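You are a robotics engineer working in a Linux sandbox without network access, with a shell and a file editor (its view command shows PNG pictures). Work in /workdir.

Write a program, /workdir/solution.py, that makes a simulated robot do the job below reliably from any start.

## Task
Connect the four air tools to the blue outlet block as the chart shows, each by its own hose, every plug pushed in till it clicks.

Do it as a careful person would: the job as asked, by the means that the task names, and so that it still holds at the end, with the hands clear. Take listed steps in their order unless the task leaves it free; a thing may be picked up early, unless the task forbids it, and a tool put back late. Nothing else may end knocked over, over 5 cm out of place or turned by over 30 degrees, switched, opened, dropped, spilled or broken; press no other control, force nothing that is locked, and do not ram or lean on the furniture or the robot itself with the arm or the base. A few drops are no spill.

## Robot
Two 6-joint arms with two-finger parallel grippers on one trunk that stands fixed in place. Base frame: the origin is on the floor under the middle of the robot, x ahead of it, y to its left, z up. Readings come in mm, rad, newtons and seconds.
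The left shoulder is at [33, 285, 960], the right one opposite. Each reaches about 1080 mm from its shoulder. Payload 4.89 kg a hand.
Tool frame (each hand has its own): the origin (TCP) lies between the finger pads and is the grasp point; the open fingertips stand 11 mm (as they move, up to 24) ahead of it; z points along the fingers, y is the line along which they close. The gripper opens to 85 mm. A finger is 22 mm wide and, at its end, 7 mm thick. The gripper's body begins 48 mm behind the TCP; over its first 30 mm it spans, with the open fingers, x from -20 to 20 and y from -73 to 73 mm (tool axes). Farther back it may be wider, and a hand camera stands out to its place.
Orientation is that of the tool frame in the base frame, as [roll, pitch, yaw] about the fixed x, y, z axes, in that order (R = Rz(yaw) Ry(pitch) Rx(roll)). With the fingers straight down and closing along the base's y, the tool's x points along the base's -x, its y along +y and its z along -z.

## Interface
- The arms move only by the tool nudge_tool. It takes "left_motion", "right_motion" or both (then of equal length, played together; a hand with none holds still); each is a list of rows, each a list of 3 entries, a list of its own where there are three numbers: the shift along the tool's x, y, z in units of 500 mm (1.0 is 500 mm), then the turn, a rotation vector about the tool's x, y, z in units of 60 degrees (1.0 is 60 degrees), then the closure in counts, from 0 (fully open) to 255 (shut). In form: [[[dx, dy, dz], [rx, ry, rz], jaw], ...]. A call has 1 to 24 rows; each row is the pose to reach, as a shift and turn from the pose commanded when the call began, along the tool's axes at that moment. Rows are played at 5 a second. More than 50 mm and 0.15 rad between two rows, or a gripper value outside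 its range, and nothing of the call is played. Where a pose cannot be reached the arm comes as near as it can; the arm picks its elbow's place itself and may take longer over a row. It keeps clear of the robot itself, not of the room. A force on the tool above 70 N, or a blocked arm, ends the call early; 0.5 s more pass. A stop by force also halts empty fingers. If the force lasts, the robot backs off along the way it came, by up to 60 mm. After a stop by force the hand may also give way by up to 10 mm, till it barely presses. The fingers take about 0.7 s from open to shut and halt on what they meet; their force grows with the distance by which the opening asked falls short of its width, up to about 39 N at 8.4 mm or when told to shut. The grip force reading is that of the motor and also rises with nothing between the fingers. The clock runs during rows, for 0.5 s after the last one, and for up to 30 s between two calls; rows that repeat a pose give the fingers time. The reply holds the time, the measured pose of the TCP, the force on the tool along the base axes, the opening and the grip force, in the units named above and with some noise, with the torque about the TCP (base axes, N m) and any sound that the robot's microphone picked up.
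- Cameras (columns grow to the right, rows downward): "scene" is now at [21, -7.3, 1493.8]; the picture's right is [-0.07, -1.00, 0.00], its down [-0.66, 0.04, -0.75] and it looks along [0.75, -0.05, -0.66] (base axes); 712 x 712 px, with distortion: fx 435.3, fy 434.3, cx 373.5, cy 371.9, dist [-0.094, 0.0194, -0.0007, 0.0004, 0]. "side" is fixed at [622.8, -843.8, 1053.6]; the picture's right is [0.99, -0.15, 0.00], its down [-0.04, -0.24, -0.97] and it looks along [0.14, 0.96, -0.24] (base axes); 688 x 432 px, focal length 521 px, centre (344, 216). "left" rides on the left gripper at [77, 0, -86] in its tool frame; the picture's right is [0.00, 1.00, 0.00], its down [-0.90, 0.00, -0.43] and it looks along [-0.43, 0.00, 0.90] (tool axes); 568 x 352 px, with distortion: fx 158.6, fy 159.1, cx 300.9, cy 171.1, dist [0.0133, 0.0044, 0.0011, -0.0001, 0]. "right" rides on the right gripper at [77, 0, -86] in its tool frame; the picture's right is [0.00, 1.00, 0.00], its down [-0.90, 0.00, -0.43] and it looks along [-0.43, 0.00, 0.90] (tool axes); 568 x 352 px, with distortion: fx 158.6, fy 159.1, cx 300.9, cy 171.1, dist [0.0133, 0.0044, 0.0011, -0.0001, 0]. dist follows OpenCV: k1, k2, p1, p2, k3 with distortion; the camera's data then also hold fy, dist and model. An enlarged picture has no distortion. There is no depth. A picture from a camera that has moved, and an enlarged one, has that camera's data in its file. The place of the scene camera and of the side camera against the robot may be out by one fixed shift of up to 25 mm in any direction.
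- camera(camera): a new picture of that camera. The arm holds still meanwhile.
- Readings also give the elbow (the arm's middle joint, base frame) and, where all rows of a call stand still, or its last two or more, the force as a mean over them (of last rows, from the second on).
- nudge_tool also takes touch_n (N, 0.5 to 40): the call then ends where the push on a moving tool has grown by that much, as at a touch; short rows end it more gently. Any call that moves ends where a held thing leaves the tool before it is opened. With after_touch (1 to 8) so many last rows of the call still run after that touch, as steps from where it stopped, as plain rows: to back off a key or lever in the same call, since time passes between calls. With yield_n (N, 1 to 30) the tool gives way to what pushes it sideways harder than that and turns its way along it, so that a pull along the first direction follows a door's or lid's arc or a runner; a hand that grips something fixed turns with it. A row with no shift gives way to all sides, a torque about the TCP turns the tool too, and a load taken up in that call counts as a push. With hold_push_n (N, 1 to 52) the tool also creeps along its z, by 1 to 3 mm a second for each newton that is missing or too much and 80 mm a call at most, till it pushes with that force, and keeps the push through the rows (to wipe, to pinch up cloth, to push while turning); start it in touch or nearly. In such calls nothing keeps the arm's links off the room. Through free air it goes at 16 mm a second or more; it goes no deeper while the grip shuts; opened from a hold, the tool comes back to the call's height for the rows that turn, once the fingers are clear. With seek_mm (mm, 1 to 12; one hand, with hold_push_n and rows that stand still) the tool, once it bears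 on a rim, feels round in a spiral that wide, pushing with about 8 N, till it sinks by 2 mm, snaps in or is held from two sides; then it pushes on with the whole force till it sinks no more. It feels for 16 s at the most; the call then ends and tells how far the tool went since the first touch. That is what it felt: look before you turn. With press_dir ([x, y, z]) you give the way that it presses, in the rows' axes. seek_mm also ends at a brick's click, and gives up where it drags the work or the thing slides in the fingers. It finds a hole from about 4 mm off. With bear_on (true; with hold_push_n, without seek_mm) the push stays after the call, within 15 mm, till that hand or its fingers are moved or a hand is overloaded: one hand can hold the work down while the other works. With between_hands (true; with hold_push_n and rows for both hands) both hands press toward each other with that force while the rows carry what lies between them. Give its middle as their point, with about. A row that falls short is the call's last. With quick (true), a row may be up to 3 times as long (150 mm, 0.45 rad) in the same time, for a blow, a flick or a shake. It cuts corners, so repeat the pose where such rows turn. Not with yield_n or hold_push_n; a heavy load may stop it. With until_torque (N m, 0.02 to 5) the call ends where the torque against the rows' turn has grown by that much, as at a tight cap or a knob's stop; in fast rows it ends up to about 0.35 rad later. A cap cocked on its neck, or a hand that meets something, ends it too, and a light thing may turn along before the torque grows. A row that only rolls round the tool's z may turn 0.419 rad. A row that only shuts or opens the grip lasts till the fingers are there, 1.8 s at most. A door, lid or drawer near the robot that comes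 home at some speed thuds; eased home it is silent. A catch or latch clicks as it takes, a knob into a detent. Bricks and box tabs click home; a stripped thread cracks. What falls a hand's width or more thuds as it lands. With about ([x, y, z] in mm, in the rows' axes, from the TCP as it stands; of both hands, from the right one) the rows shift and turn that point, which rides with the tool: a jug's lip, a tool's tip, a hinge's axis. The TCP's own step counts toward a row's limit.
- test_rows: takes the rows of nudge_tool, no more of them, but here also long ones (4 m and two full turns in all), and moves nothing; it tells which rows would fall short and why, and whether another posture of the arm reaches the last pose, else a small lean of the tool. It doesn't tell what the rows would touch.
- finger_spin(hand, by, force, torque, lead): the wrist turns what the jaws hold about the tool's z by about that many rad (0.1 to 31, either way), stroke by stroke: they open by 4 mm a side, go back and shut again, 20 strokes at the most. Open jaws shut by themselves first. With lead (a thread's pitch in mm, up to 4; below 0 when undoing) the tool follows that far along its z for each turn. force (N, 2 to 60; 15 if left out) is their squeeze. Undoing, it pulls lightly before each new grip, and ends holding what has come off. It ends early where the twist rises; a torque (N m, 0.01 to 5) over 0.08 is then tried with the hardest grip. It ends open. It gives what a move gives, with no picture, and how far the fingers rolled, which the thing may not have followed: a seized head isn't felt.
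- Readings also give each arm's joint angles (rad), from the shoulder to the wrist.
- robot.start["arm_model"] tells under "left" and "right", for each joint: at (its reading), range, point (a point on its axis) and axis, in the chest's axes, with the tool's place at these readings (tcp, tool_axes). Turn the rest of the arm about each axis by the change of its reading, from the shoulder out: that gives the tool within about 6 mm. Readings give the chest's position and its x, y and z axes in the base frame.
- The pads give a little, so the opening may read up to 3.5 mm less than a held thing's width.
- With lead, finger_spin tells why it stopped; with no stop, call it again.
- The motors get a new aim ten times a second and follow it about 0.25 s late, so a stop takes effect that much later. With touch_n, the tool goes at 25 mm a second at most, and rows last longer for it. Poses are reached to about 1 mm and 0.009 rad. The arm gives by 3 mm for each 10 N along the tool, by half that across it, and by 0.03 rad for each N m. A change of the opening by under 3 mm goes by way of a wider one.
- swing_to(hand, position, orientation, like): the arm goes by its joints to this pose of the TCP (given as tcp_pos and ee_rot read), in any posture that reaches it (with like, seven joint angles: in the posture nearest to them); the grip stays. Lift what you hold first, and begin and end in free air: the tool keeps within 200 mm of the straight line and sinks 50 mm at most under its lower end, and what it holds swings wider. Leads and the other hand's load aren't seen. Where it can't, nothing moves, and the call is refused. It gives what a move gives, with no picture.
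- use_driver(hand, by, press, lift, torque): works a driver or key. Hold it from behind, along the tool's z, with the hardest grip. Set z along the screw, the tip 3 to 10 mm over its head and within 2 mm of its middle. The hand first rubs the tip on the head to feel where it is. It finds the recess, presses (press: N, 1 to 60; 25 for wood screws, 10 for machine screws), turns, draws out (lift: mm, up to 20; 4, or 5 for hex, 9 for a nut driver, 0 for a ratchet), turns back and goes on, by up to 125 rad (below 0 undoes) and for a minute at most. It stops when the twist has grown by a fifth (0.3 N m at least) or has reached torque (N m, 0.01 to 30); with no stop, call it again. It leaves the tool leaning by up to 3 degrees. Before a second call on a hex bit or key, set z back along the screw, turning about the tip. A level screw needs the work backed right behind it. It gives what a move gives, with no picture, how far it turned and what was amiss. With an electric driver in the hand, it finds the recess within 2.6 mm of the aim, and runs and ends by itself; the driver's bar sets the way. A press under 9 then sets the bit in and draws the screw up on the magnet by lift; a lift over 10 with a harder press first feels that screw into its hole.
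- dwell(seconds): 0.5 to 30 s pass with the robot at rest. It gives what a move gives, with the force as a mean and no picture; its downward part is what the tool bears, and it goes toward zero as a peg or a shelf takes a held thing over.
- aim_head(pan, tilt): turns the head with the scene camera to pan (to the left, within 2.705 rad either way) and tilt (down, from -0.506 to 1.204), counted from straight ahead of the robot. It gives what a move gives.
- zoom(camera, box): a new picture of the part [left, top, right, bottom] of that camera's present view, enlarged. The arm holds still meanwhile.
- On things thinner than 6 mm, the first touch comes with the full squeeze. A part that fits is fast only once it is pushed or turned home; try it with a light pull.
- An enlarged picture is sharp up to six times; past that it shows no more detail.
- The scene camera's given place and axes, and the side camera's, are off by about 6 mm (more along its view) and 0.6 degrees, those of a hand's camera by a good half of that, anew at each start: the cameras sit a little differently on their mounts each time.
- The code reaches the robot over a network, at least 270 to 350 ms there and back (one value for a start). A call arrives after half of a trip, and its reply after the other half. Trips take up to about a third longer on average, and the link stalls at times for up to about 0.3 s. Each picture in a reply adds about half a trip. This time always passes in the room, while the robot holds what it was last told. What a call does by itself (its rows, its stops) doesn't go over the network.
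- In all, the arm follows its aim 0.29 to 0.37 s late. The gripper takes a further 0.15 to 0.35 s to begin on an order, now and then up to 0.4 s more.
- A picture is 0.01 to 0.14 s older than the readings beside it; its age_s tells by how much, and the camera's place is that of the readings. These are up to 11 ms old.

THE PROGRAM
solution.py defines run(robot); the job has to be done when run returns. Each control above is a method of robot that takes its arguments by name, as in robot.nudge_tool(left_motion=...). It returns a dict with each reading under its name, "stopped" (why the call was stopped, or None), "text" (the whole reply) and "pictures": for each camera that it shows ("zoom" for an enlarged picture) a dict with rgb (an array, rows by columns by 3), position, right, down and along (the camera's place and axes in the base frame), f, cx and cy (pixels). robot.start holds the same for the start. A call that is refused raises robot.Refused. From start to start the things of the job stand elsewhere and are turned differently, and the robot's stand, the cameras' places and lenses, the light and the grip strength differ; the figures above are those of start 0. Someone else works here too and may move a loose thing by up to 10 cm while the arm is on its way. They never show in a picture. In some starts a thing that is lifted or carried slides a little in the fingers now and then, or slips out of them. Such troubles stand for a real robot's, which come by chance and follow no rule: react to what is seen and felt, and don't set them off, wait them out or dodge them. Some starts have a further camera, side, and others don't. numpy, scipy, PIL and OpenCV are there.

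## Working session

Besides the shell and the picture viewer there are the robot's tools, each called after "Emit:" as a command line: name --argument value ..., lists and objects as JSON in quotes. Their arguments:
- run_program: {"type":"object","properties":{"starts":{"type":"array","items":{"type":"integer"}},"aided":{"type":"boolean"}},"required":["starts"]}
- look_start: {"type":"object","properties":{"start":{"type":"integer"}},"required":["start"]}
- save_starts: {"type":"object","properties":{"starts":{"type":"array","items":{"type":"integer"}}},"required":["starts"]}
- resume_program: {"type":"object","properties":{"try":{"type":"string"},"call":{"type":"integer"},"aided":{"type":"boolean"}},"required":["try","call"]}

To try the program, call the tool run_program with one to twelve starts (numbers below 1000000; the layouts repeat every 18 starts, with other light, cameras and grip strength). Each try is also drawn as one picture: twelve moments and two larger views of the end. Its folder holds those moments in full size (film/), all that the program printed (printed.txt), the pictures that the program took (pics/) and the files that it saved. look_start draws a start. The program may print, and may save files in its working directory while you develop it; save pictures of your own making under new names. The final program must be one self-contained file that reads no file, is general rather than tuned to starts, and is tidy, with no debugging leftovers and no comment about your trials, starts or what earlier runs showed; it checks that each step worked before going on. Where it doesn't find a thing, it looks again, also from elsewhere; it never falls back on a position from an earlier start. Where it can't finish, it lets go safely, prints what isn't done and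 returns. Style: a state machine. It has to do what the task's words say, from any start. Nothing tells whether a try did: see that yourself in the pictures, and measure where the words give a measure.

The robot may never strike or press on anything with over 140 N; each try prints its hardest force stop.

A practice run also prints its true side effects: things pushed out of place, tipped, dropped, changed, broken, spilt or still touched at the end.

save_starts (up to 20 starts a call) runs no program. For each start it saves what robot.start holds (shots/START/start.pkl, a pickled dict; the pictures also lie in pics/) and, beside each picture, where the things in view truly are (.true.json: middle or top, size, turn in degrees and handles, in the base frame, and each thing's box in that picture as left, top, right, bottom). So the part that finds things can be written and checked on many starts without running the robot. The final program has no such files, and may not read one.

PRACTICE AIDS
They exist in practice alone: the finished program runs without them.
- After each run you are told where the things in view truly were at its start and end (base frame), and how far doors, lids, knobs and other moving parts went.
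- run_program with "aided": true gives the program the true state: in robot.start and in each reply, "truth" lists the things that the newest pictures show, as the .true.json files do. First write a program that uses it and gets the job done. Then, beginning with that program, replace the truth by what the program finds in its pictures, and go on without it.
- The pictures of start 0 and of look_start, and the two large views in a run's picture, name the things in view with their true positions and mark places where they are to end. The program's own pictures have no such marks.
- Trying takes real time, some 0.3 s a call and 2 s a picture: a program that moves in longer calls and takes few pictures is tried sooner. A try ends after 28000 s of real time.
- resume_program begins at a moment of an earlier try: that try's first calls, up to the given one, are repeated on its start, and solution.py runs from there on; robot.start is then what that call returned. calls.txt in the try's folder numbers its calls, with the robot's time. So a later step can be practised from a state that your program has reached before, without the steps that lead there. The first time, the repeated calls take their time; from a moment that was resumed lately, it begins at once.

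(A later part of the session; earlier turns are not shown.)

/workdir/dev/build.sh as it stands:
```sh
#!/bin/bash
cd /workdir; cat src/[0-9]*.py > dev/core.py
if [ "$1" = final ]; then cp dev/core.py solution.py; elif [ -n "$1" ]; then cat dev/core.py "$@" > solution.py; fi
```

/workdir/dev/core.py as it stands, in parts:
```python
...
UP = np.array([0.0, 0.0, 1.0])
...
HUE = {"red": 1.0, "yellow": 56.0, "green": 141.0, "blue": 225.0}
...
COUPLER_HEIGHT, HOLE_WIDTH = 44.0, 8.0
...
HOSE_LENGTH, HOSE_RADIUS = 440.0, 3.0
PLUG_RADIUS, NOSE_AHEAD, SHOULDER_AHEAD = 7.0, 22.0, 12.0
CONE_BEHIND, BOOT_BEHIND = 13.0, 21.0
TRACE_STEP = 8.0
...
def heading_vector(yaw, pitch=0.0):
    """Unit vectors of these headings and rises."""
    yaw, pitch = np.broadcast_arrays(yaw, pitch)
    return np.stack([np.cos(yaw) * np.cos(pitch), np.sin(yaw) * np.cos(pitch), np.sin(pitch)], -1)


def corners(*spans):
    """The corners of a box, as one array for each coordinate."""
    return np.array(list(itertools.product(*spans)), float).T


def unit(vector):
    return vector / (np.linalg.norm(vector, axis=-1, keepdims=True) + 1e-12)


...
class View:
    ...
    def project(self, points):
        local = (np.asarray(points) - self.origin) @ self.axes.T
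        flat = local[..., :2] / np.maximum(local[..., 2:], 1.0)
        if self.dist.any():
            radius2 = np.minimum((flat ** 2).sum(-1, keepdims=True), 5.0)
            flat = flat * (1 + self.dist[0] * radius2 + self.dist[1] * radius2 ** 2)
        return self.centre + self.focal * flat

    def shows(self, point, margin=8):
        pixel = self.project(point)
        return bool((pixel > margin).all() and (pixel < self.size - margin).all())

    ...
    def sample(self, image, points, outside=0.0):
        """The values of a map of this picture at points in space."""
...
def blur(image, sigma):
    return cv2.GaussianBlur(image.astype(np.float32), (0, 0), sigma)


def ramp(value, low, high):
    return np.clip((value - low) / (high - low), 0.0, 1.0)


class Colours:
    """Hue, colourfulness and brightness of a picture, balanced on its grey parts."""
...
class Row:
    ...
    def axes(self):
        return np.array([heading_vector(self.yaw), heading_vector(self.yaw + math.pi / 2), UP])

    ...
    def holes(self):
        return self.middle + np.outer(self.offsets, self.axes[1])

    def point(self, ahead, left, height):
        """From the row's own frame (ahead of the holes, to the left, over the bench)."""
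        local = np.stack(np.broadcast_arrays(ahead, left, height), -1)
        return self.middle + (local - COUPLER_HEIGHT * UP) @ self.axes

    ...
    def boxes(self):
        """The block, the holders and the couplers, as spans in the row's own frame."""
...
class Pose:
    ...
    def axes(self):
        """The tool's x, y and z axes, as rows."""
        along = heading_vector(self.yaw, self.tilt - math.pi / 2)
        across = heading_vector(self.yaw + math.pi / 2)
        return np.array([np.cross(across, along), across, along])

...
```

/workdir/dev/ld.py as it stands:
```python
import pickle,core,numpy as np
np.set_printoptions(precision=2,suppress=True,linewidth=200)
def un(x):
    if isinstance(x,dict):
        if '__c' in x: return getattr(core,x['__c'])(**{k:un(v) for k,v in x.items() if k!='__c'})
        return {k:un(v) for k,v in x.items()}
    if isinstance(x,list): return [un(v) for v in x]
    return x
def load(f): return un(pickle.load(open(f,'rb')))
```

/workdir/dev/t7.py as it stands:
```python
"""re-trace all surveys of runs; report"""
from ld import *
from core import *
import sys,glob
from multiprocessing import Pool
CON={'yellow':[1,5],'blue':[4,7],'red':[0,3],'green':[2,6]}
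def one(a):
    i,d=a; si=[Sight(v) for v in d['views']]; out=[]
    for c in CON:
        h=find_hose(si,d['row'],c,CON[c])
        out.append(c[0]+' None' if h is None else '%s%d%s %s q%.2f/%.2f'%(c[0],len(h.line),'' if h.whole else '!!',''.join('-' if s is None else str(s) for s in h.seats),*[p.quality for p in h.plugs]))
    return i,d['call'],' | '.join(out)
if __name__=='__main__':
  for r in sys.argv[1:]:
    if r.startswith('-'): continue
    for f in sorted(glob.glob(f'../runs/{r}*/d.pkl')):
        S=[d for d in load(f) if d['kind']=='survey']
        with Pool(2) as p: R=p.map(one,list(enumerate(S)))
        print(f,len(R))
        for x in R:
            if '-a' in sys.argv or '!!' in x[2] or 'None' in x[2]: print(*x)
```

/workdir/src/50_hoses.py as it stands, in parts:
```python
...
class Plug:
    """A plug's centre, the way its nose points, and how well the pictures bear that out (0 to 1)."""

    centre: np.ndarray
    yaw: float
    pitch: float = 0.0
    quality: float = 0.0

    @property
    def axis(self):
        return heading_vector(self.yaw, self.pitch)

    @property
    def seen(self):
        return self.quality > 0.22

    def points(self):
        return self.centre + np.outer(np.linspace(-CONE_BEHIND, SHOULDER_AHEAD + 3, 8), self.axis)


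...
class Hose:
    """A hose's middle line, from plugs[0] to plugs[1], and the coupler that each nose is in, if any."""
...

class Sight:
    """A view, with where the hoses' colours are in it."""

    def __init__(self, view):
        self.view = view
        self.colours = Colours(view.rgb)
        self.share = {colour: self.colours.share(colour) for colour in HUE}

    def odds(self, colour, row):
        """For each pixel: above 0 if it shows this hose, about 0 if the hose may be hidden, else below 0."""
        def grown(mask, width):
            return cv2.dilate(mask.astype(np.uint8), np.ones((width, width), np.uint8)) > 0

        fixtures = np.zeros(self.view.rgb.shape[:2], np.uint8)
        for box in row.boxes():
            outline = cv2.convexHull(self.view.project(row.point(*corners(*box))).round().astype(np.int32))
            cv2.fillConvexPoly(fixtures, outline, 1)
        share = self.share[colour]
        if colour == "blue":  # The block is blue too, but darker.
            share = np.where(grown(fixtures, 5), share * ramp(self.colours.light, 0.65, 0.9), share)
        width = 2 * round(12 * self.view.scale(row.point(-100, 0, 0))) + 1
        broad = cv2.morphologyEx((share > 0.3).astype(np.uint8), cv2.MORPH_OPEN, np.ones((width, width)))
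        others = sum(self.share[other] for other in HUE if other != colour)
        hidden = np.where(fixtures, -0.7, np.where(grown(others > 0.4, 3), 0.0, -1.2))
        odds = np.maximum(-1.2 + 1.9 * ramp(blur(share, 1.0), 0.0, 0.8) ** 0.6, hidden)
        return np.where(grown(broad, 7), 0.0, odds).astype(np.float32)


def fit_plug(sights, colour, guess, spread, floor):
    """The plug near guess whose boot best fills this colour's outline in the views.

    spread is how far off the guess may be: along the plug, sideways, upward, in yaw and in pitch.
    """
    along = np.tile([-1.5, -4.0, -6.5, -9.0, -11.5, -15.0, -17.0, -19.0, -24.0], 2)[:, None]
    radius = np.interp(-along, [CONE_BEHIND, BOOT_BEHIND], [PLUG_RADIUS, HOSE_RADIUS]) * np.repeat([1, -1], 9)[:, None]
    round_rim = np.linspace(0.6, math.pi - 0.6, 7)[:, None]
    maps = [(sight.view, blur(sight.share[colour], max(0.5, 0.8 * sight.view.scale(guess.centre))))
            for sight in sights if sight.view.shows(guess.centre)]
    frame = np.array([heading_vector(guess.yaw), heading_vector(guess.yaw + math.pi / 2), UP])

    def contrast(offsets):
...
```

View /workdir/dev/a.png

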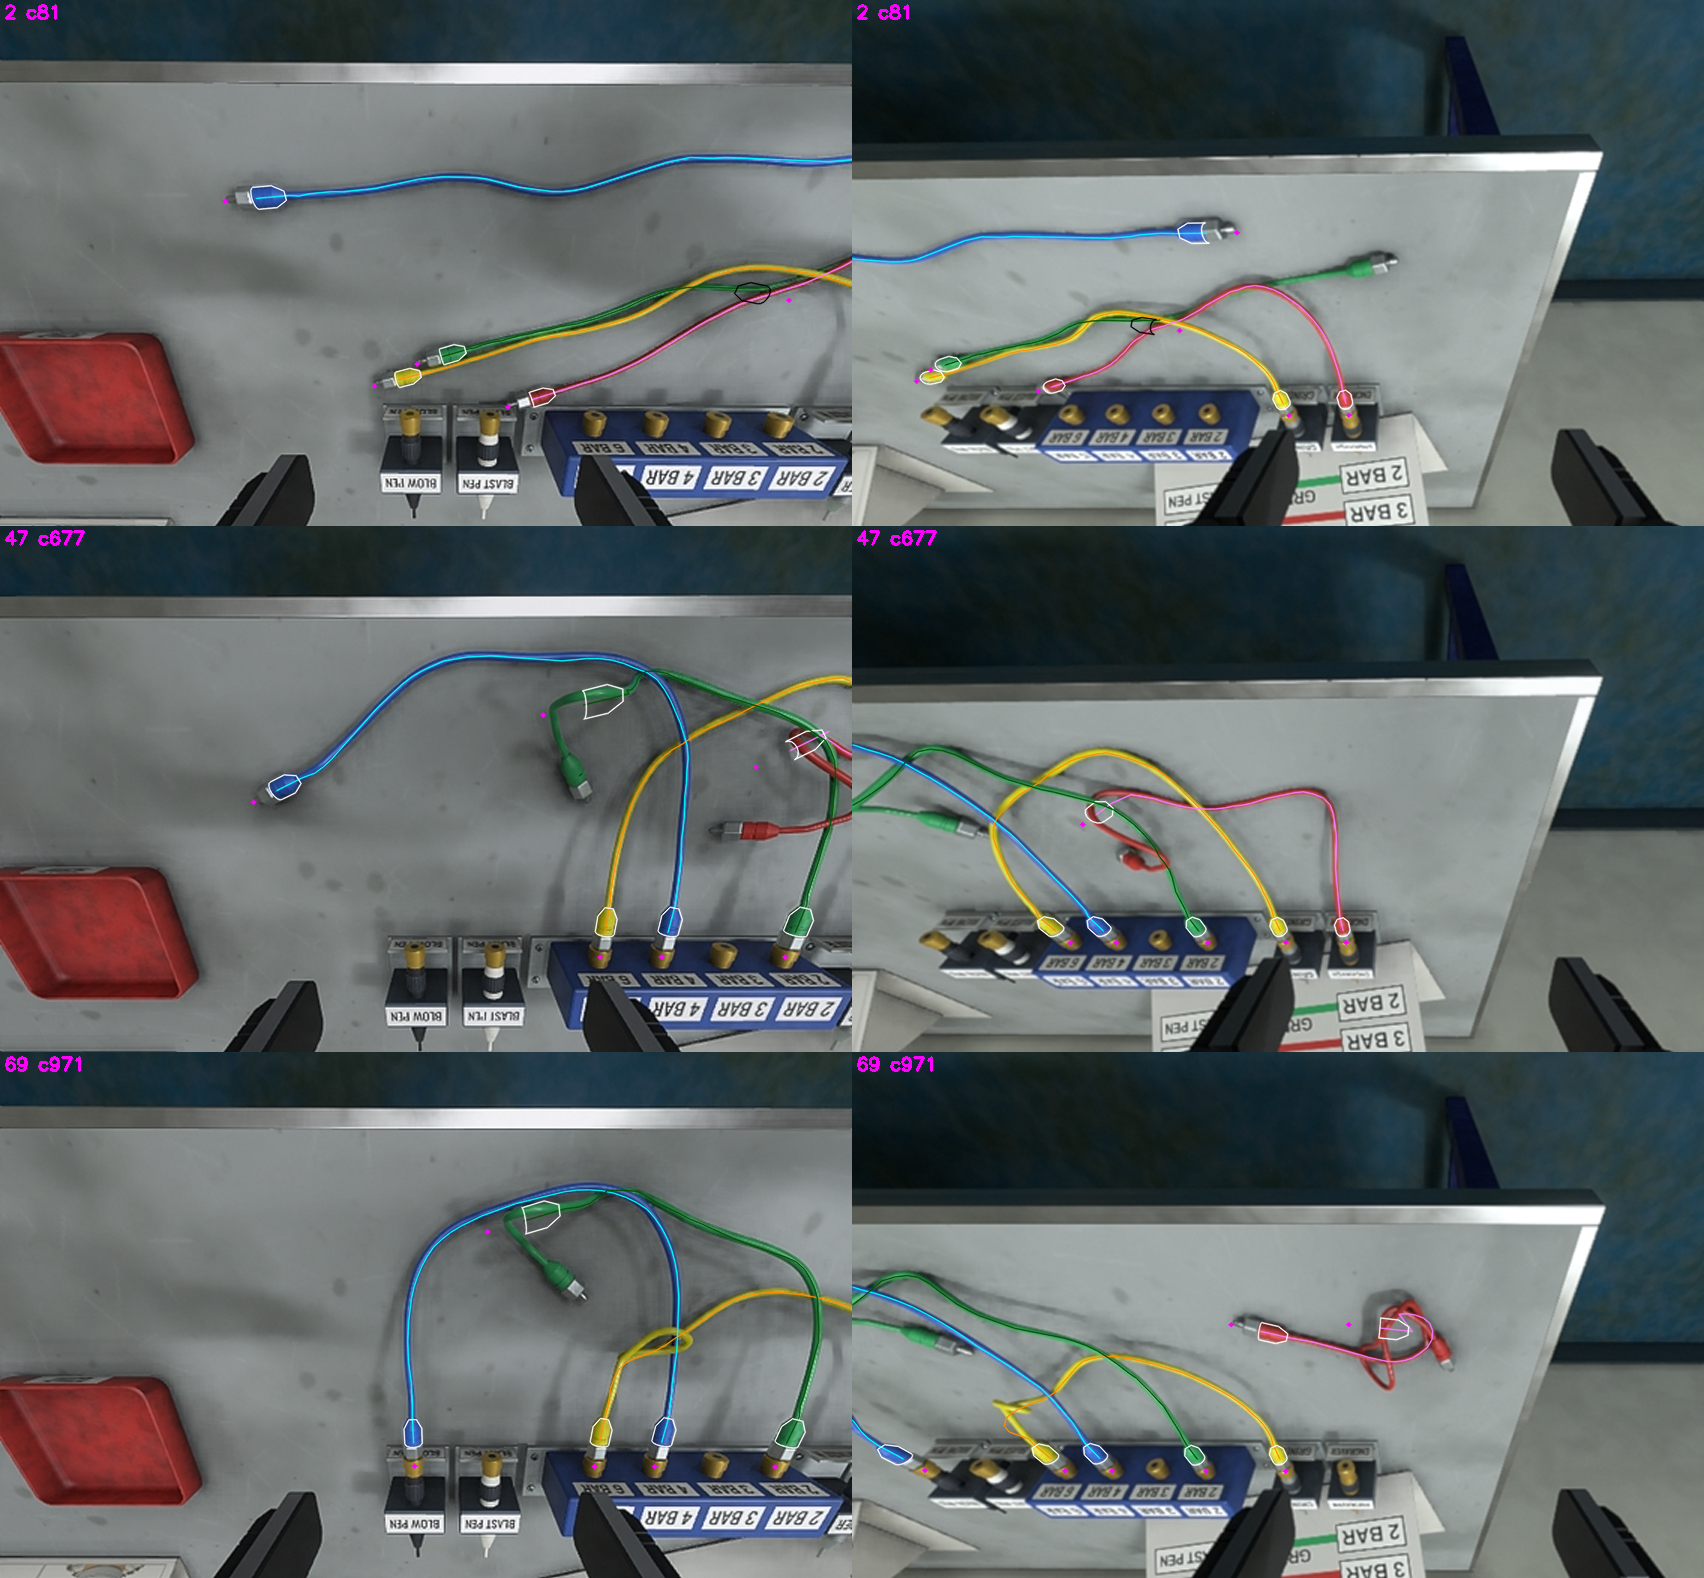

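```bash
cd /workdir/src && python - <<'EOF'
s=open('50_hoses.py').read()
head=s[:s.index("class Sight:")]
head=head.replace("return self.quality > 0.22","return self.quality > 0.4")
old=head[head.index("    @property\n    def whole"):]
head=head.replace(old,'''    @property
    def whole(self):
        return all(plug.seen for plug in self.plugs)


''')
body='''class Sight:
    """A view, with where the hoses' colours are in it."""

    def __init__(self, view):
        self.view = view
        self.colours = Colours(view.rgb)
        self.share = {colour: self.colours.share(colour) for colour in HUE}

    def clues(self, colour, row):
        """Two maps for a hose: how thick its colour lies, and odds that are above 0 on it and 0 where it may hide."""
        def grown(mask, width):
            return cv2.dilate(mask.astype(np.uint8), np.ones((width, width), np.uint8)) > 0

        fixtures = np.zeros(self.view.rgb.shape[:2], np.uint8)
        for box in row.boxes():
            outline = cv2.convexHull(self.view.project(row.point(*corners(*box))).round().astype(np.int32))
            cv2.fillConvexPoly(fixtures, outline, 1)
        share, scale = self.share[colour], self.view.scale(row.point(-100, 0, 0))
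        if colour == "blue":  # The block is blue too, but darker.
            share = np.where(grown(fixtures, 5), share * ramp(self.colours.light, 0.65, 0.9), share)
        kernel = np.ones((2 * round(15 * scale) + 1,) * 2)
        broad = grown(cv2.morphologyEx((share > 0.3).astype(np.uint8), cv2.MORPH_OPEN, kernel), 7)
        others = sum(self.share[other] for other in HUE if other != colour)
        hidden = np.where(fixtures, -0.7, np.where(grown(others > 0.4, 3), 0.0, -1.2))
        odds = np.maximum(-1.2 + 1.9 * ramp(blur(share, 1.0), 0.0, 0.8) ** 0.6, hidden)
        return blur(share * ~broad, 4 * scale), np.where(broad, 0.0, odds).astype(np.float32)


def boot_contrast(sights, colour, centres, yaws, pitches):
    """For plugs in these poses near one place, how well the boot fills this colour's outline (0 to 1)."""
    along = np.tile([-1.5, -4.0, -6.5, -9.0, -11.5, -15.0, -17.0, -19.0, -24.0], 2)[:, None]
    flank_side = np.repeat([1, -1], len(along) // 2)[:, None]
    radius = np.interp(-along, [CONE_BEHIND, BOOT_BEHIND], [PLUG_RADIUS, HOSE_RADIUS])
    round_rim = np.linspace(0.6, math.pi - 0.6, 7)[:, None]
    place, centre, axis = centres.mean(0), centres[:, None], heading_vector(yaws, pitches)[:, None]
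    contrasts = []
    for sight in sights:
        view, scale = sight.view, sight.view.scale(place)
        if view.shows(place):
            share, soft = blur(sight.share[colour], max(0.5, 0.8 * scale)), max(1.3, 1.3 / scale)
            side = np.cross(axis, unit(centre - view.origin))
            sine, side = np.maximum(np.linalg.norm(side, axis=-1, keepdims=True), 0.4), unit(side)
            flank = centre + along * axis + radius * flank_side * side
            rim = centre + PLUG_RADIUS * (np.cos(round_rim) * side + np.sin(round_rim) * np.cross(axis, side))
            contrasts.append(sum(
                weight * (view.sample(share, edge - soft * outward) - view.sample(share, edge + soft * outward)).mean(1)
                for edge, outward, weight in ((flank, flank_side * side, 0.65), (rim, axis / sine, 0.35))))
    return np.mean(contrasts, axis=0) if contrasts else np.zeros(len(centres))


def fit_plug(sights, colour, guess, spread, floor):
    """The plug near guess that suits the views best, found by drawing ever closer samples.

    spread is how far off the guess may be: along the plug, sideways, upward, in yaw and in pitch.
    """
    frame = np.array([heading_vector(guess.yaw), heading_vector(guess.yaw + math.pi / 2), UP])

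    def poses(offsets):
        return guess.centre + offsets[..., :3] @ frame, guess.yaw + offsets[..., 3], guess.pitch + offsets[..., 4]

    random = np.random.default_rng(0)
    middle, cover = np.zeros(5), np.diag(np.square(spread))
    for count in (1200, 500, 300, 250, 250, 250, 250):
        offsets = random.multivariate_normal(middle, cover, count)
        offsets[:, 2] = np.maximum(offsets[:, 2], floor + PLUG_RADIUS - guess.centre[2])
        merit = boot_contrast(sights, colour, *poses(offsets)) - 0.008 * np.square(offsets / spread).sum(1)
        best = offsets[np.argsort(-merit)[:25]]
        middle, cover = best.mean(0), 1.3 * np.cov(best.T) + np.diag(np.square(spread)) / 2500
    return Plug(*poses(middle), float(boot_contrast(sights, colour, *poses(middle[None]))[0]))


def plug_in_coupler(sights, row, colour, coupler):
    """The plug of this colour whose nose is in a coupler, or None."""
    home = Plug(row.point(-SHOULDER_AHEAD - 4, row.offsets[coupler], COUPLER_HEIGHT), row.yaw)
    plug = fit_plug(sights, colour, home, [6.0, 0.8, 0.8, 0.04, 0.06], row.bench)
    nose = plug.centre + NOSE_AHEAD * plug.axis - row.holes[coupler]
    return plug if plug.seen and nose @ row.axes[0] > -4 and np.abs(row.axes[1:] @ nose).max() < 5 else None


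def loose_plugs(sights, thick, row, colour, taken):
    """The plugs of this colour apart from those taken, the surest first.  They are sought where it lies thickest."""
    spots = row.point(*np.meshgrid(np.arange(-290, 110, 3.0), np.arange(-520, 520, 3.0), [7, 14, 23, 34])).reshape(-1, 3)
    values = np.array([sight.view.sample(image, spots, np.nan) for sight, image in zip(sights, thick)])
    promise = np.nansum(values, axis=0) / np.maximum(np.isfinite(values).sum(0), 2)
    yaws, plugs = np.arange(0, 2 * math.pi, 0.2), []
    for plug in taken:
        promise[np.linalg.norm(spots - plug.centre + 10 * plug.axis, axis=1) < 40] = 0.0
    while len(plugs) < 6 and promise.max() > 0.35 and len(taken) + sum(plug.quality > 0.55 for plug in plugs) < 2:
        spot = spots[promise.argmax()]
        centres = spot + 8 * heading_vector(yaws)
        best = boot_contrast(sights, colour, centres, yaws, 0.0).argmax()
        plugs.append(fit_plug(sights, colour, Plug(centres[best], yaws[best]), [4.0, 3.0, 4.0, 0.25, 0.12], row.bench))
        promise[np.linalg.norm((spots - spot) * [1, 1, 0.5], axis=1) < 22] = 0.0
    distinct = []
    for plug in sorted(plugs, key=lambda plug: -plug.quality):
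        if plug.seen and all(math.dist(plug.centre, other.centre) > 13 for other in taken + distinct):
            distinct.append(plug)
    return distinct


def follow(support, plug, floor, goals):
    """The line from a plug along its hose that gathers most support (a beam search); it ends at any of the goals."""
    bends = np.array(list(itertools.product([-0.7, -0.4, -0.22, -0.1, 0, 0.1, 0.22, 0.4, 0.7], [-0.6, -0.2, 0, 0.2, 0.6])))
    best = plug.centre - np.outer(TRACE_STEP * np.arange(4), plug.axis)
    lines, angles, scores, most = best[None], np.array([[plug.yaw + math.pi, -plug.pitch]]), np.zeros(1), 0.0
    for _ in range(round((HOSE_LENGTH + BOOT_BEHIND) / TRACE_STEP) + 2):
        parent = np.repeat(np.arange(len(lines)), len(bends))
        last, bend = lines[parent, -1], np.tile(bends, (len(lines), 1))
        angles = angles[parent] + bend
        lowest = np.arcsin(np.clip((floor + HOSE_RADIUS - last[:, 2]) / TRACE_STEP, -1.0, 0.5))
        angles[:, 1] = np.clip(angles[:, 1], lowest, 1.5)
        tips = last + TRACE_STEP * heading_vector(*angles.T)
        scores = (scores[parent] + (support(tips) + support((tips + last) / 2)) / 2
                  - np.square(bend) @ [2.5, 3.0] - 0.002 * (tips[:, 2] - floor) - 0.5)
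        order = np.argsort(-scores)[:2500]
        cells = np.round(tips[order] / 1.3).astype(np.int64) @ [1, 4000, 16000000]
        keep = order[np.sort(np.unique(cells, return_index=True)[1])[:200]]
        lines, angles = np.concatenate([lines[parent[keep]], tips[keep, None]], axis=1), angles[keep]
        doubled = np.linalg.norm(lines[:, :-3] - lines[:, -1:], axis=-1).min(1) < 7
        scores = scores[keep] - 3.0 * doubled
        leader = lines[scores.argmax()]
        if any(math.dist(leader[-1], goal) < 9 for goal in goals):
            return leader
        if scores.max() > most:
            best, most = leader, scores.max()
        elif scores.max() < most - 15:
            break
    return best


def find_hose(sights, row, colour, couplers):
    """Find a hose's plugs and trace it from one to the other; None if neither is seen."""
    thick, odds = zip(*(sight.clues(colour, row) for sight in sights))

    def support(points):
        return sum(sight.view.sample(image, points) for sight, image in zip(sights, odds))

    ends = [(plug, coupler) for coupler in couplers if (plug := plug_in_coupler(sights, row, colour, coupler))]
    ends += [(plug, None) for plug in loose_plugs(sights, thick, row, colour, [plug for plug, _ in ends])]
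    if not ends:
        return None
    plugs, seats = map(list, zip(*ends[:2]))
    line = follow(support, plugs[0], row.bench, [plug.centre - 4 * TRACE_STEP * plug.axis for plug in plugs[1:]])
    if len(plugs) == 1:
        step = line[-1] - line[-4]
        tip = Plug(line[-1], math.atan2(step[1], step[0]))
        return Hose(colour, line, [plugs[0], fit_plug(sights, colour, tip, [7.0, 3.0, 6.0, 0.3, 0.3], row.bench)], [*seats, None])
    back = follow(support, plugs[1], row.bench, line[len(line) // 3:])
    line = line[:np.linalg.norm(line - back[-1], axis=1).argmin() + 1] if len(back) > 5 else line
    bridge = np.linspace(line[-1], back[-1], round(math.dist(line[-1], back[-1]) / TRACE_STEP) + 1)
    return Hose(colour, np.vstack([line[:-1], bridge[:-1], back[::-1]]), plugs, seats)


'''
open('50_hoses.py','w').write(head+body)
EOF
cd ../dev; ./build.sh; sed -i "s/if '-a' in sys.argv or '!!' in x\[2\] or 'None' in x\[2\]/if '-a' in sys.argv or '!!' in x[2] or 'None' in x[2] or any(abs(int(n)-61)>3 for n in re.findall(r'[yrgb](\\\\d+)',x[2]))/; s/^import sys,glob/import sys,glob,re/" t7.py; time OMP_NUM_THREADS=1 python t7.py 008
```

```text
../runs/008_start18/d.pkl 86
55 790 y61 15 q0.74/0.79 | b62 4- q0.63/0.76 | r69 0- q0.75/0.48 | g62 2- q0.80/0.56
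58 819 y61 15 q0.74/0.78 | b62 4- q0.63/0.75 | r75 0- q0.74/0.46 | g63 2- q0.79/0.62
59 844 y61 15 q0.74/0.79 | b61 47 q0.63/0.78 | r74 0- q0.75/0.47 | g62 2- q0.79/0.64
60 850 y61 15 q0.73/0.78 | b62 47 q0.63/0.77 | r76 0- q0.74/0.44 | g64 2- q0.79/0.61
61 867 y61 15 q0.74/0.79 | b61 47 q0.64/0.78 | r29 -- q0.67/0.61 | g63 2- q0.80/0.63
62 873 y61 15 q0.73/0.77 | b62 47 q0.63/0.76 | r29 -- q0.67/0.61 | g63 2- q0.78/0.61
64 897 y60 1- q0.74/0.75 | b61 47 q0.63/0.77 | r30 -- q0.68/0.64 | g62 2- q0.78/0.52
65 915 y48 1- q0.75/0.71 | b62 47 q0.64/0.78 | r34 -- q0.74/0.66 | g62 2- q0.79/0.65
66 921 y48 1- q0.74/0.69 | b61 47 q0.64/0.77 | r37 -- q0.71/0.69 | g62 2- q0.79/0.63
67 946 y48 15 q0.74/0.79 | b62 47 q0.64/0.78 | r34 -- q0.73/0.67 | g62 2- q0.80/0.63
68 952 y48 15 q0.75/0.77 | b61 47 q0.64/0.77 | r39 -- q0.71/0.68 | g61 2- q0.79/0.60
69 971 y48 15 q0.74/0.79 | b61 47 q0.64/0.78 | r28 -- q0.72/0.67 | g61 2- q0.79/0.62
70 977 y48 15 q0.75/0.78 | b61 47 q0.64/0.78 | r70 -- q0.72/0.65 | g62 2- q0.79/0.59
71 989 y48 15 q0.74/0.79 | b61 47 q0.64/0.77 | r51 -- q0.73/0.67 | g61 2- q0.79/0.63
72 995 y49 15 q0.75/0.78 | b61 47 q0.64/0.76 | r67 -- q0.72/0.65 | g62 2- q0.79/0.61
73 1009 y48 15 q0.74/0.78 | b61 47 q0.64/0.76 | r60 -- q0.71/0.66 | g62 2- q0.80/0.63
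74 1015 y49 15 q0.74/0.77 | b62 47 q0.64/0.76 | r68 -- q0.71/0.65 | g62 2- q0.79/0.60
75 1032 y48 15 q0.75/0.79 | b62 47 q0.49/0.78 | r61 -- q0.73/0.68 | g61 -- q0.69/0.53
76 1038 y48 15 q0.74/0.77 | b62 47 q0.48/0.77 | r56 -- q0.71/0.65 | g60 -- q0.72/0.58
77 1056 y65 15 q0.74/0.73 | b62 47 q0.64/0.78 | r28 -- q0.72/0.67 | g62 -- q0.71/0.56
78 1062 y48 15 q0.73/0.73 | b62 47 q0.64/0.77 | r28 -- q0.72/0.66 | g61 -- q0.60/0.72
79 1077 y57 15 q0.74/0.79 | b62 47 q0.64/0.78 | r60 -- q0.72/0.67 | g65 -- q0.42/0.42
80 1083 y49 15 q0.73/0.77 | b61 47 q0.63/0.76 | r66 -- q0.72/0.66 | g61 -- q0.68/0.65
81 1098 y49 15 q0.73/0.78 | b61 47 q0.64/0.77 | r28 -- q0.71/0.68 | g60 -- q0.77/0.68
82 1104 y49 15 q0.73/0.78 | b62 47 q0.64/0.77 | r48 -- q0.72/0.67 | g60 -- q0.75/0.66
83 1117 y57 15 q0.74/0.78 | b62 47 q0.64/0.77 | r28 -- q0.71/0.67 | g60 -- q0.77/0.68
84 1123 y49 15 q0.73/0.77 | b61 47 q0.64/0.77 | r28 -- q0.71/0.67 | g60 -- q0.75/0.65
85 1140 y49 15 q0.75/0.78 | b62 4- q0.63/0.72 | r28 -- q0.72/0.69 | g60 -- q0.77/0.68
real	1m21.093s
user	2m38.136s
sys	0m0.667s
```

```bash
cd /workdir; ls; ls dev runs; wc -l src/*.py; cat dev/build.sh; cat dev/log.py
```

```text
dev
pics
runs
shots
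solution.py
src
start0
dev:
a.png
b.png
ba.py
build.sh
core.py
draw.py
e1.py
e2.py
e3.py
e4.py
e5.py
kin.py
ld.py
lib.py
log.py
m.py
m0.png
m1.png
m2.png
mont.py
sv.py
t1.py
t2.py
t3.py
t4.py
t5.py
t6.py
t7.py
tchart.py
tools.py
wire.py

runs:
002_start0
003_start0
004_start0
005_start0
006_start0
007_start18
007_start19
007_start20
008_start18
   73 src/10_head.py
  135 src/20_view.py
  120 src/30_row.py
  120 src/40_chart.py
  196 src/50_hoses.py
  262 src/55_plan.py
  136 src/60_body.py
  305 src/70_job.py
 1347 total
#!/bin/bash
cd /workdir; cat src/[0-9]*.py > dev/core.py
if [ "$1" = final ]; then cp dev/core.py solution.py; elif [ -n "$1" ]; then cat dev/core.py "$@" > solution.py; fi


# ---- development logging ----
import pickle, dataclasses, builtins, time as _time
np.set_printoptions(precision=1, suppress=True, linewidth=200)
LOG=open('log.txt','w'); DUMP=[]
def log(*a): builtins.print(*a,file=LOG); LOG.flush()
def print(*a): log('>>',*a)
def plain(x):
    if dataclasses.is_dataclass(x): return {'__c':type(x).__name__,**{f.name:plain(getattr(x,f.name)) for f in dataclasses.fields(x)}}
    if isinstance(x,Sight): return plain(x.view)
    if isinstance(x,dict): return {k:plain(v) for k,v in x.items()}
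    if isinstance(x,(list,tuple)): return [plain(v) for v in x]
    return x
_call=Body.call; NCALL=[0]
def call(self,name,**a):
    r=_call(self,name,**a); NCALL[0]+=1
    if name=='nudge_tool':
        hs=[h for h in SIDE if h+'_motion' in a]
        o={k:v for k,v in a.items() if 'motion' not in k}
        if len(hs)==1 or r['stopped'] or r.get('heard'):
            h=hs[0]; log('   c%d t%.0f'%(NCALL[0],r['time_s']),h[0],len(a[h+'_motion']),o or '',self.measured(h)[0],'e',self.measured(h)[0]-self.aim[h].tcp,'F',self.force(h),'gap',self.gap(h),r['stopped'] or '',r.get('heard') or '', r['text'][:300].replace('\n',' ') if 'seek_mm' in a else '')
    return r
Body.call=call
_fit=fit_plug; JOB=[None]; STATE=['']
def fit_plug(sights,colour,guess,spread,floor):
    p=_fit(sights,colour,guess,spread,floor)
    if len(sights)==1:
        fr=np.array([heading_vector(guess.yaw), heading_vector(guess.yaw + math.pi / 2), UP])
        log('   fit',STATE[0],fr@(p.centre-guess.centre),'dyaw %.2f dpitch %.2f q %.2f'%(p.yaw-guess.yaw,p.pitch-guess.pitch,p.quality))
        DUMP.append(plain(dict(kind=STATE[0],view=sights[0].view,colour=colour,guess=guess,plug=p,call=NCALL[0])))
    return p
_find=find_hose; LAST=[None]
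def find_hose(sights,*a): LAST[0]=sights; return _find(sights,*a)
def wrapstate(n):
    f=getattr(Job,n)
    def g(self):
        STATE[0]=n; log('--',n,'c%d t%.0f'%(NCALL[0],self.body.reading['time_s']))
        r=f(self)
        if n=='calibrate': log(self.row,self.body.mount)
        if n=='survey':
            DUMP.append(plain(dict(kind=n,views=LAST[0],row=self.row,hoses=self.planner.hoses,call=NCALL[0],setbacks=dict(self.setbacks))))
            for h in self.planner.hoses: log('   ',h.colour,len(h.line),'' if h.whole else 'NOTWHOLE',h.seats,*['%s y%.0f q%.2f'%(self.row.local(p.centre),math.degrees(wrap(p.yaw)),p.quality) for p in h.plugs])
        if n=='choose' and self.task and r==self.approach:
            t=self.task; log('   TASK',t.hose.colour,t.coupler,t.hold.hand,'tilt %.0f'%math.degrees(t.hold.tilt),'plug' if t.by_plug else 'hose',self.row.local(t.grip.tcp),('RELOC to %s'%self.row.local(t.path[-1].tcp)) if t.path else '')
            DUMP.append(plain(dict(kind='task',task=t)))
        return r
    g.__name__=n; setattr(Job,n,g)
for n in 'find_row read_chart calibrate survey choose approach take carry line_up push try_pull lay_down withdraw finish'.split(): wrapstate(n)
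def run(robot):
    job=Job(robot); t0=_time.time()
    try: job.run()
    except Exception:
        import traceback; log(traceback.format_exc()); builtins.print(traceback.format_exc())
    finally:
        pickle.dump(DUMP,open('d.pkl','wb'))
        builtins.print('clicked',len(job.clicked),'tasks',job.tasks,'setbacks',dict(job.setbacks),'real %.0f'%(_time.time()-t0))
```

```bash
cd /workdir; cat src/10_head.py src/20_view.py src/30_row.py
```

```text
"""Connect four air tools to the outlet block, each by its own hose, as the chart shows.

The program is a state machine (class Job).  It finds the row of couplers, reads the
chart and the labels, and calibrates the hand cameras on the couplers' holes.  Then it
repeats: survey the hoses, pick one plug, carry it, push it in till it snaps, try it
with a light pull.  A plug that the fingers cannot get at is first drawn to a free place.

Lengths are in mm, angles in rad, forces in N, all in the base frame unless said otherwise.
"""
import itertools
import math
from collections import Counter
from dataclasses import dataclass, replace

import cv2
import numpy as np
from scipy.optimize import least_squares, linear_sum_assignment
from scipy.spatial import cKDTree
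from scipy.spatial.transform import Rotation

UP = np.array([0.0, 0.0, 1.0])
SIDE = {"left": 1, "right": -1}
HUE = {"red": 1.0, "yellow": 56.0, "green": 141.0, "blue": 225.0}
VIVID = {"red": 0.42, "yellow": 0.5, "green": 0.32, "blue": 0.43}
BRASS_HUE = 42.0

# The row of couplers: their places along it, from left to right, and their size.
COUPLER_OFFSETS = np.array([225.5, 160.5, 75.0, 25.0, -25.0, -75.0, -160.5, -225.5])
OUTLETS, TOOLS = [2, 3, 4, 5], [0, 1, 6, 7]
COUPLER_HEIGHT, HOLE_WIDTH = 44.0, 8.0

# A hose and its plugs.  A plug's centre is where its coloured boot meets its hexagon.
HOSE_LENGTH, HOSE_RADIUS = 440.0, 3.0
PLUG_RADIUS, NOSE_AHEAD, SHOULDER_AHEAD = 7.0, 22.0, 12.0
CONE_BEHIND, BOOT_BEHIND = 13.0, 21.0
TRACE_STEP = 8.0

# The gripper: its openings, and its half widths (the gap aside) at some heights over the tips.
TIP_AHEAD = 24.0
FULL_GAP, PLUG_GAP, HOSE_GAP = 85.0, 24.0, 16.0
PROFILE_HEIGHT = [0.0, 7.0, 8.0, 38.0, 44.0, 50.0, 75.0, 94.0]
PROFILE_X = [11.0, 11.0, 11.0, 11.0, 16.0, 16.0, 20.0, 20.0]
PROFILE_Y = [7.0, 7.0, 13.5, 13.5, 26.5, 34.5, 43.5, 51.5]

# The arms: a wrist's links, the longest useful stretch of upper arm and forearm, and N per mm of give.
WRIST_BEHIND, WRIST_ASIDE, WRIST_LINK = 242.0, 134.0, 100.0
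STRETCH, ROLL_LIMIT, STIFFNESS = 796.0, 2.85, 3.3
TILTS = np.radians([0.0, 6.0, 12.0])

# Heights over the bench for a carried plug and an empty hand; a nose's distance from its hole before the push.
CARRY_HEIGHT, TRAVEL_HEIGHT, STAND_OFF = 72.0, 125.0, 14.0


def heading_vector(yaw, pitch=0.0):
    """Unit vectors of these headings and rises."""
    yaw, pitch = np.broadcast_arrays(yaw, pitch)
    return np.stack([np.cos(yaw) * np.cos(pitch), np.sin(yaw) * np.cos(pitch), np.sin(pitch)], -1)


def corners(*spans):
    """The corners of a box, as one array for each coordinate."""
    return np.array(list(itertools.product(*spans)), float).T


def unit(vector):
    return vector / (np.linalg.norm(vector, axis=-1, keepdims=True) + 1e-12)


def wrap(angle, middle=0.0):
    """The same angle, within half a turn of middle."""
    return (angle - middle + math.pi) % (2 * math.pi) - math.pi + middle


# ---------------------------------------------------------------------------------------
# Pictures
# ---------------------------------------------------------------------------------------

@dataclass
class View:
    """A picture with its camera."""

    rgb: np.ndarray
    origin: np.ndarray
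    axes: np.ndarray
    focal: np.ndarray
    centre: np.ndarray
    dist: np.ndarray

    @classmethod
    def of(cls, picture):
        return cls(np.asarray(picture["rgb"]), np.array(picture["position"], float),
                   np.array([picture["right"], picture["down"], picture["along"]], float),
                   np.array([picture["f"], picture.get("fy", picture["f"])], float),
                   np.array([picture["cx"], picture["cy"]], float) - 0.5,
                   np.array(picture.get("dist", np.zeros(5)), float))

    def remounted(self, mount):
        """The view with the camera shifted by mount[:3] and turned by mount[3:], in its own axes."""
        return replace(self, origin=self.origin + mount[:3] @ self.axes,
                       axes=Rotation.from_rotvec(mount[3:]).as_matrix() @ self.axes)

    def upright(self):
        """The view turned by half a turn, if it stands on its head."""
        if self.axes[1, 2] < 0:
            return self
        return replace(self, rgb=self.rgb[::-1, ::-1].copy(), axes=self.axes * [[-1], [-1], [1]],
                       centre=self.size - 1 - self.centre)

    @property
    def size(self):
        return np.array(self.rgb.shape[1::-1])

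    def scale(self, points):
        """Pixels per mm at these points."""
        return self.focal[0] / np.maximum((points - self.origin) @ self.axes[2], 1.0)

    def project(self, points):
        local = (np.asarray(points) - self.origin) @ self.axes.T
        flat = local[..., :2] / np.maximum(local[..., 2:], 1.0)
        if self.dist.any():
            radius2 = np.minimum((flat ** 2).sum(-1, keepdims=True), 5.0)
            flat = flat * (1 + self.dist[0] * radius2 + self.dist[1] * radius2 ** 2)
        return self.centre + self.focal * flat

    def shows(self, point, margin=8):
        pixel = self.project(point)
        return bool((pixel > margin).all() and (pixel < self.size - margin).all())

    def rays(self, pixels):
        flat = (np.asarray(pixels, float).reshape(-1, 1, 2) - self.centre) / self.focal
        flat = cv2.undistortPoints(flat, np.eye(3), self.dist)[:, 0]
        return unit(np.column_stack([flat, np.ones(len(flat))]) @ self.axes)

    def on_plane(self, pixels, point, normal=UP):
        """Where the rays of these pixels meet a plane."""
        rays = self.rays(pixels)
        return self.origin + rays * ((point - self.origin) @ normal / (rays @ normal))[:, None]

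    def sample(self, image, points, outside=0.0):
        """The values of a map of this picture at points in space."""
        pixels = self.project(points).astype(np.float32)
        flat = pixels.reshape(-1, 2)
        padded = np.resize(flat, (-(-len(flat) // 256), 256, 2))
        values = cv2.remap(image, padded, None, cv2.INTER_LINEAR, borderValue=float(outside))
        return values.ravel()[:len(flat)].reshape(pixels.shape[:-1])


def blur(image, sigma):
    return cv2.GaussianBlur(image.astype(np.float32), (0, 0), sigma)


def ramp(value, low, high):
    return np.clip((value - low) / (high - low), 0.0, 1.0)


class Colours:
    """Hue, colourfulness and brightness of a picture, balanced on its grey parts."""

    def __init__(self, rgb):
        image = blur(rgb, 0.6)
        pixels = image[::3, ::3].reshape(-1, 3)
        white = np.full(3, 128.0)
        for tolerance in (0.4, 0.15):
            balanced = pixels * white.mean() / white
            top = balanced.max(1)
            grey = (top - balanced.min(1) < tolerance * top) & (top > 0.4 * np.percentile(top, 85))
            if grey.sum() > 50:
                white = np.median(pixels[grey], 0) + 1.0
        red, green, blue = np.moveaxis(image / white, -1, 0).astype(np.float32)
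        warm, lush = red - (green + blue) / 2, (green - blue) * math.sqrt(0.75)
        self.hue = np.degrees(np.arctan2(lush, warm))
        self.light = np.maximum(red, np.maximum(green, blue))
        self.vivid = np.hypot(warm, lush) / (self.light + 0.4)

    def near(self, hue, width):
        """1 where the hue is within width of the given one, fading out beyond."""
        return ramp(np.abs((self.hue - hue + 180) % 360 - 180), 1.5 * width, width)

    def share(self, colour):
        """How much of each pixel has the colour of this hose."""
        width = 9.0 if colour == "yellow" else 15.0
        return (ramp(self.vivid / VIVID[colour], 0.15, 0.95) * self.near(HUE[colour], width)).astype(np.float32)


def find_holes(view):
    """The pixel and width of each dark round hole in a brass face."""
    colours = Colours(view.rgb)
    brass = ((colours.vivid > 0.17) & (colours.near(BRASS_HUE, 18.0) > 0.5)).astype(np.uint8)
    red = blur(view.rgb[..., 0], 0.6)
    holes = []
    bright = cv2.morphologyEx(red, cv2.MORPH_CLOSE, np.ones((41, 41), np.uint8))
    for face in (brass, brass & (red > 0.6 * bright)):
        outlines, nesting = cv2.findContours(face, cv2.RETR_CCOMP, cv2.CHAIN_APPROX_NONE)
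        for outline, links in zip(outlines, nesting[0] if outlines else []):
            if links[3] < 0 or len(outline) < 16:
                continue
            middle, axes, _ = ellipse = cv2.fitEllipse(outline)
            inner, ring = np.zeros((2,) + face.shape, np.uint8)
            cv2.ellipse(inner, (middle, (0.6 * axes[0], 0.6 * axes[1]), ellipse[2]), 1, -1)
            cv2.ellipse(ring, (middle, (1.4 * axes[0], 1.4 * axes[1]), ellipse[2]), 1, 2)
            if (cv2.contourArea(outline) > 0.92 * math.pi * axes[0] * axes[1] / 4
                    and min(axes) > 0.35 * max(axes) and inner.any() and ring.any()
                    and np.median(red[inner > 0]) < 0.8 * np.median(red[ring > 0])
                    and all(math.dist(middle, other[:2]) > width / 2 for *other, width in holes)):
                holes.append((*middle, max(axes)))
    return np.array(holes).reshape(-1, 3)


# ---------------------------------------------------------------------------------------
# The row of couplers
# ---------------------------------------------------------------------------------------

@dataclass
class Row:
    """The couplers: middle of the row of holes, and the heading in which plugs go in."""

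    middle: np.ndarray
    yaw: float
    offsets: np.ndarray

    @property
    def bench(self):
        return self.middle[2] - COUPLER_HEIGHT

    @property
    def axes(self):
        return np.array([heading_vector(self.yaw), heading_vector(self.yaw + math.pi / 2), UP])

    @property
    def holes(self):
        return self.middle + np.outer(self.offsets, self.axes[1])

    def point(self, ahead, left, height):
        """From the row's own frame (ahead of the holes, to the left, over the bench)."""
        local = np.stack(np.broadcast_arrays(ahead, left, height), -1)
        return self.middle + (local - COUPLER_HEIGHT * UP) @ self.axes

    def local(self, points):
        return (points - self.middle) @ self.axes.T + COUPLER_HEIGHT * UP

    def boxes(self):
        """The block, the holders and the couplers, as spans in the row's own frame."""
        boxes = [((21, 64), (-109, 109), (0, 77)), ((11, 70), (-124, 124), (0, 5))]
        for index, left in enumerate(self.offsets):
            boxes.append(((0, 22 if index in OUTLETS else 44), (left - 10, left + 10), (33, 53)))
            if index in TOOLS:
                boxes.append(((10, 80), (left - 30, left + 30), (0, 27)))
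                boxes.append(((41, 66), (left - 26, left + 26), (0, 63)))
        return boxes

    def solid(self):
        """Points that fill those boxes."""
        grids = [np.meshgrid(*[np.linspace(low, high, 2 + int((high - low) / 6)) for low, high in box])
                 for box in self.boxes()]
        return np.concatenate([self.point(*grid).reshape(-1, 3) for grid in grids])


def block_candidates(view):
    """Pixel boxes of the broad blue things in a wide picture, those with most brass on them first."""
    colours = Colours(view.rgb)
    blue = ((colours.near(HUE["blue"] + 2, 10.0) > 0.5) & (colours.vivid > 0.12)).astype(np.uint8)
    blue = cv2.morphologyEx(blue, cv2.MORPH_CLOSE, np.ones((3, 13), np.uint8))
    blue = cv2.morphologyEx(blue, cv2.MORPH_OPEN, np.ones((11, 11), np.uint8))
    count, labels, stats, _ = cv2.connectedComponentsWithStats(blue)
    brass = np.bincount(labels.ravel(), (colours.near(BRASS_HUE, 15.0) * colours.vivid).ravel(), count)
    ranked = sorted(range(1, count), key=lambda k: -brass[k])
    return [np.array([left, top, left + width, top + height], float) for left, top, width, height, _ in stats[ranked[:4]]]


def row_from_outlets(view):
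    """The row, from four evenly spaced holes in a picture of the block; None if they aren't there."""
    holes = find_holes(view)
    best, least = None, 0.4
    for four in itertools.combinations(holes[np.argsort(holes[:, 0])][:9], 4):
        pixels = np.array(four)[:, :2]
        span = COUPLER_OFFSETS[OUTLETS[0]] - COUPLER_OFFSETS[OUTLETS[-1]]
        scale = math.dist(pixels[0], pixels[-1]) / span
        if abs(np.median(np.array(four)[:, 2]) / scale - HOLE_WIDTH) > 2.5:
            continue
        ray = view.rays(pixels.mean(0))[0]
        guess = view.origin + ray * view.focal[0] / scale / (ray @ view.axes[2])
        fit = least_squares(lambda x: (view.project(Row(x[:3], x[3], COUPLER_OFFSETS).holes[OUTLETS])
                                       - pixels).ravel() / scale, [*guess, 0.0], x_scale=[1, 1, 1, 0.01])
        if np.abs(fit.fun).max() < least + 0.4:
            best, least = Row(fit.x[:3], fit.x[3], COUPLER_OFFSETS), np.abs(fit.fun).max() - 0.4
    return best


def match_holes(row, views):
    """Sightings (hand, view, coupler, pixel) of the holes in the hands' views; the row may be well off."""
    found = [(hand, view, find_holes(view)) for hand, view in views]

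    def misses(view, holes, shifts):
        """For each shift, each found hole's distance (mm) from each coupler."""
        points = row.holes + shifts[:, None]
        scale = view.scale(points)[:, None]
        apart = np.linalg.norm(view.project(points)[:, None] - holes[:, None, :2], axis=-1) / scale
        return np.where(np.abs(holes[:, None, 2] / scale / HOLE_WIDTH - 1.2) < 0.5, apart, np.inf)

    shifts = corners(*[np.arange(-42, 43, 6)] * 3).T
    shift = shifts[[sum(np.minimum(misses(view, holes, shifts).min(-1), 16).sum(-1) for _, view, holes in found).argmin()]]
    return [(hand, view, int(apart.argmin()), hole[:2]) for hand, view, holes in found
            for hole, apart in zip(holes, misses(view, holes, shift)[0]) if apart.min() < 16]


def adjust(row, sightings):
    """Fit the row and each hand camera's mount to sightings (hand, view, coupler, pixel).

    Returns the row, the mounts and each sighting's remaining error in mm.
    """
    def unpack(x):
        fitted = Row(row.middle + x[:3], row.yaw + x[3] / 200, COUPLER_OFFSETS + x[4:12])
        return fitted, {hand: x[k:k + 6] / [1, 1, 1, 200, 200, 200] for hand, k in zip(SIDE, (12, 18))}

    def errors(x):
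        fitted, mounts = unpack(x)
        holes = fitted.holes
        return np.array([(view.remounted(mounts[hand]).project(holes[index]) - pixel) / view.scale(holes[index])
                         for hand, view, index, pixel in sightings])

    spread = np.r_[[50.0] * 3, 20.0, [0.5] * 8, [5.0] * 3, [2.0] * 3, [5.0] * 3, [2.0] * 3]
    x = np.zeros(24)
    for softness in (20.0, 2.0):
        x = least_squares(lambda x: np.r_[errors(x).ravel() / 0.15, x / spread], x,
                          loss="soft_l1", f_scale=softness).x
    return *unpack(x), np.linalg.norm(errors(x), axis=1)
```

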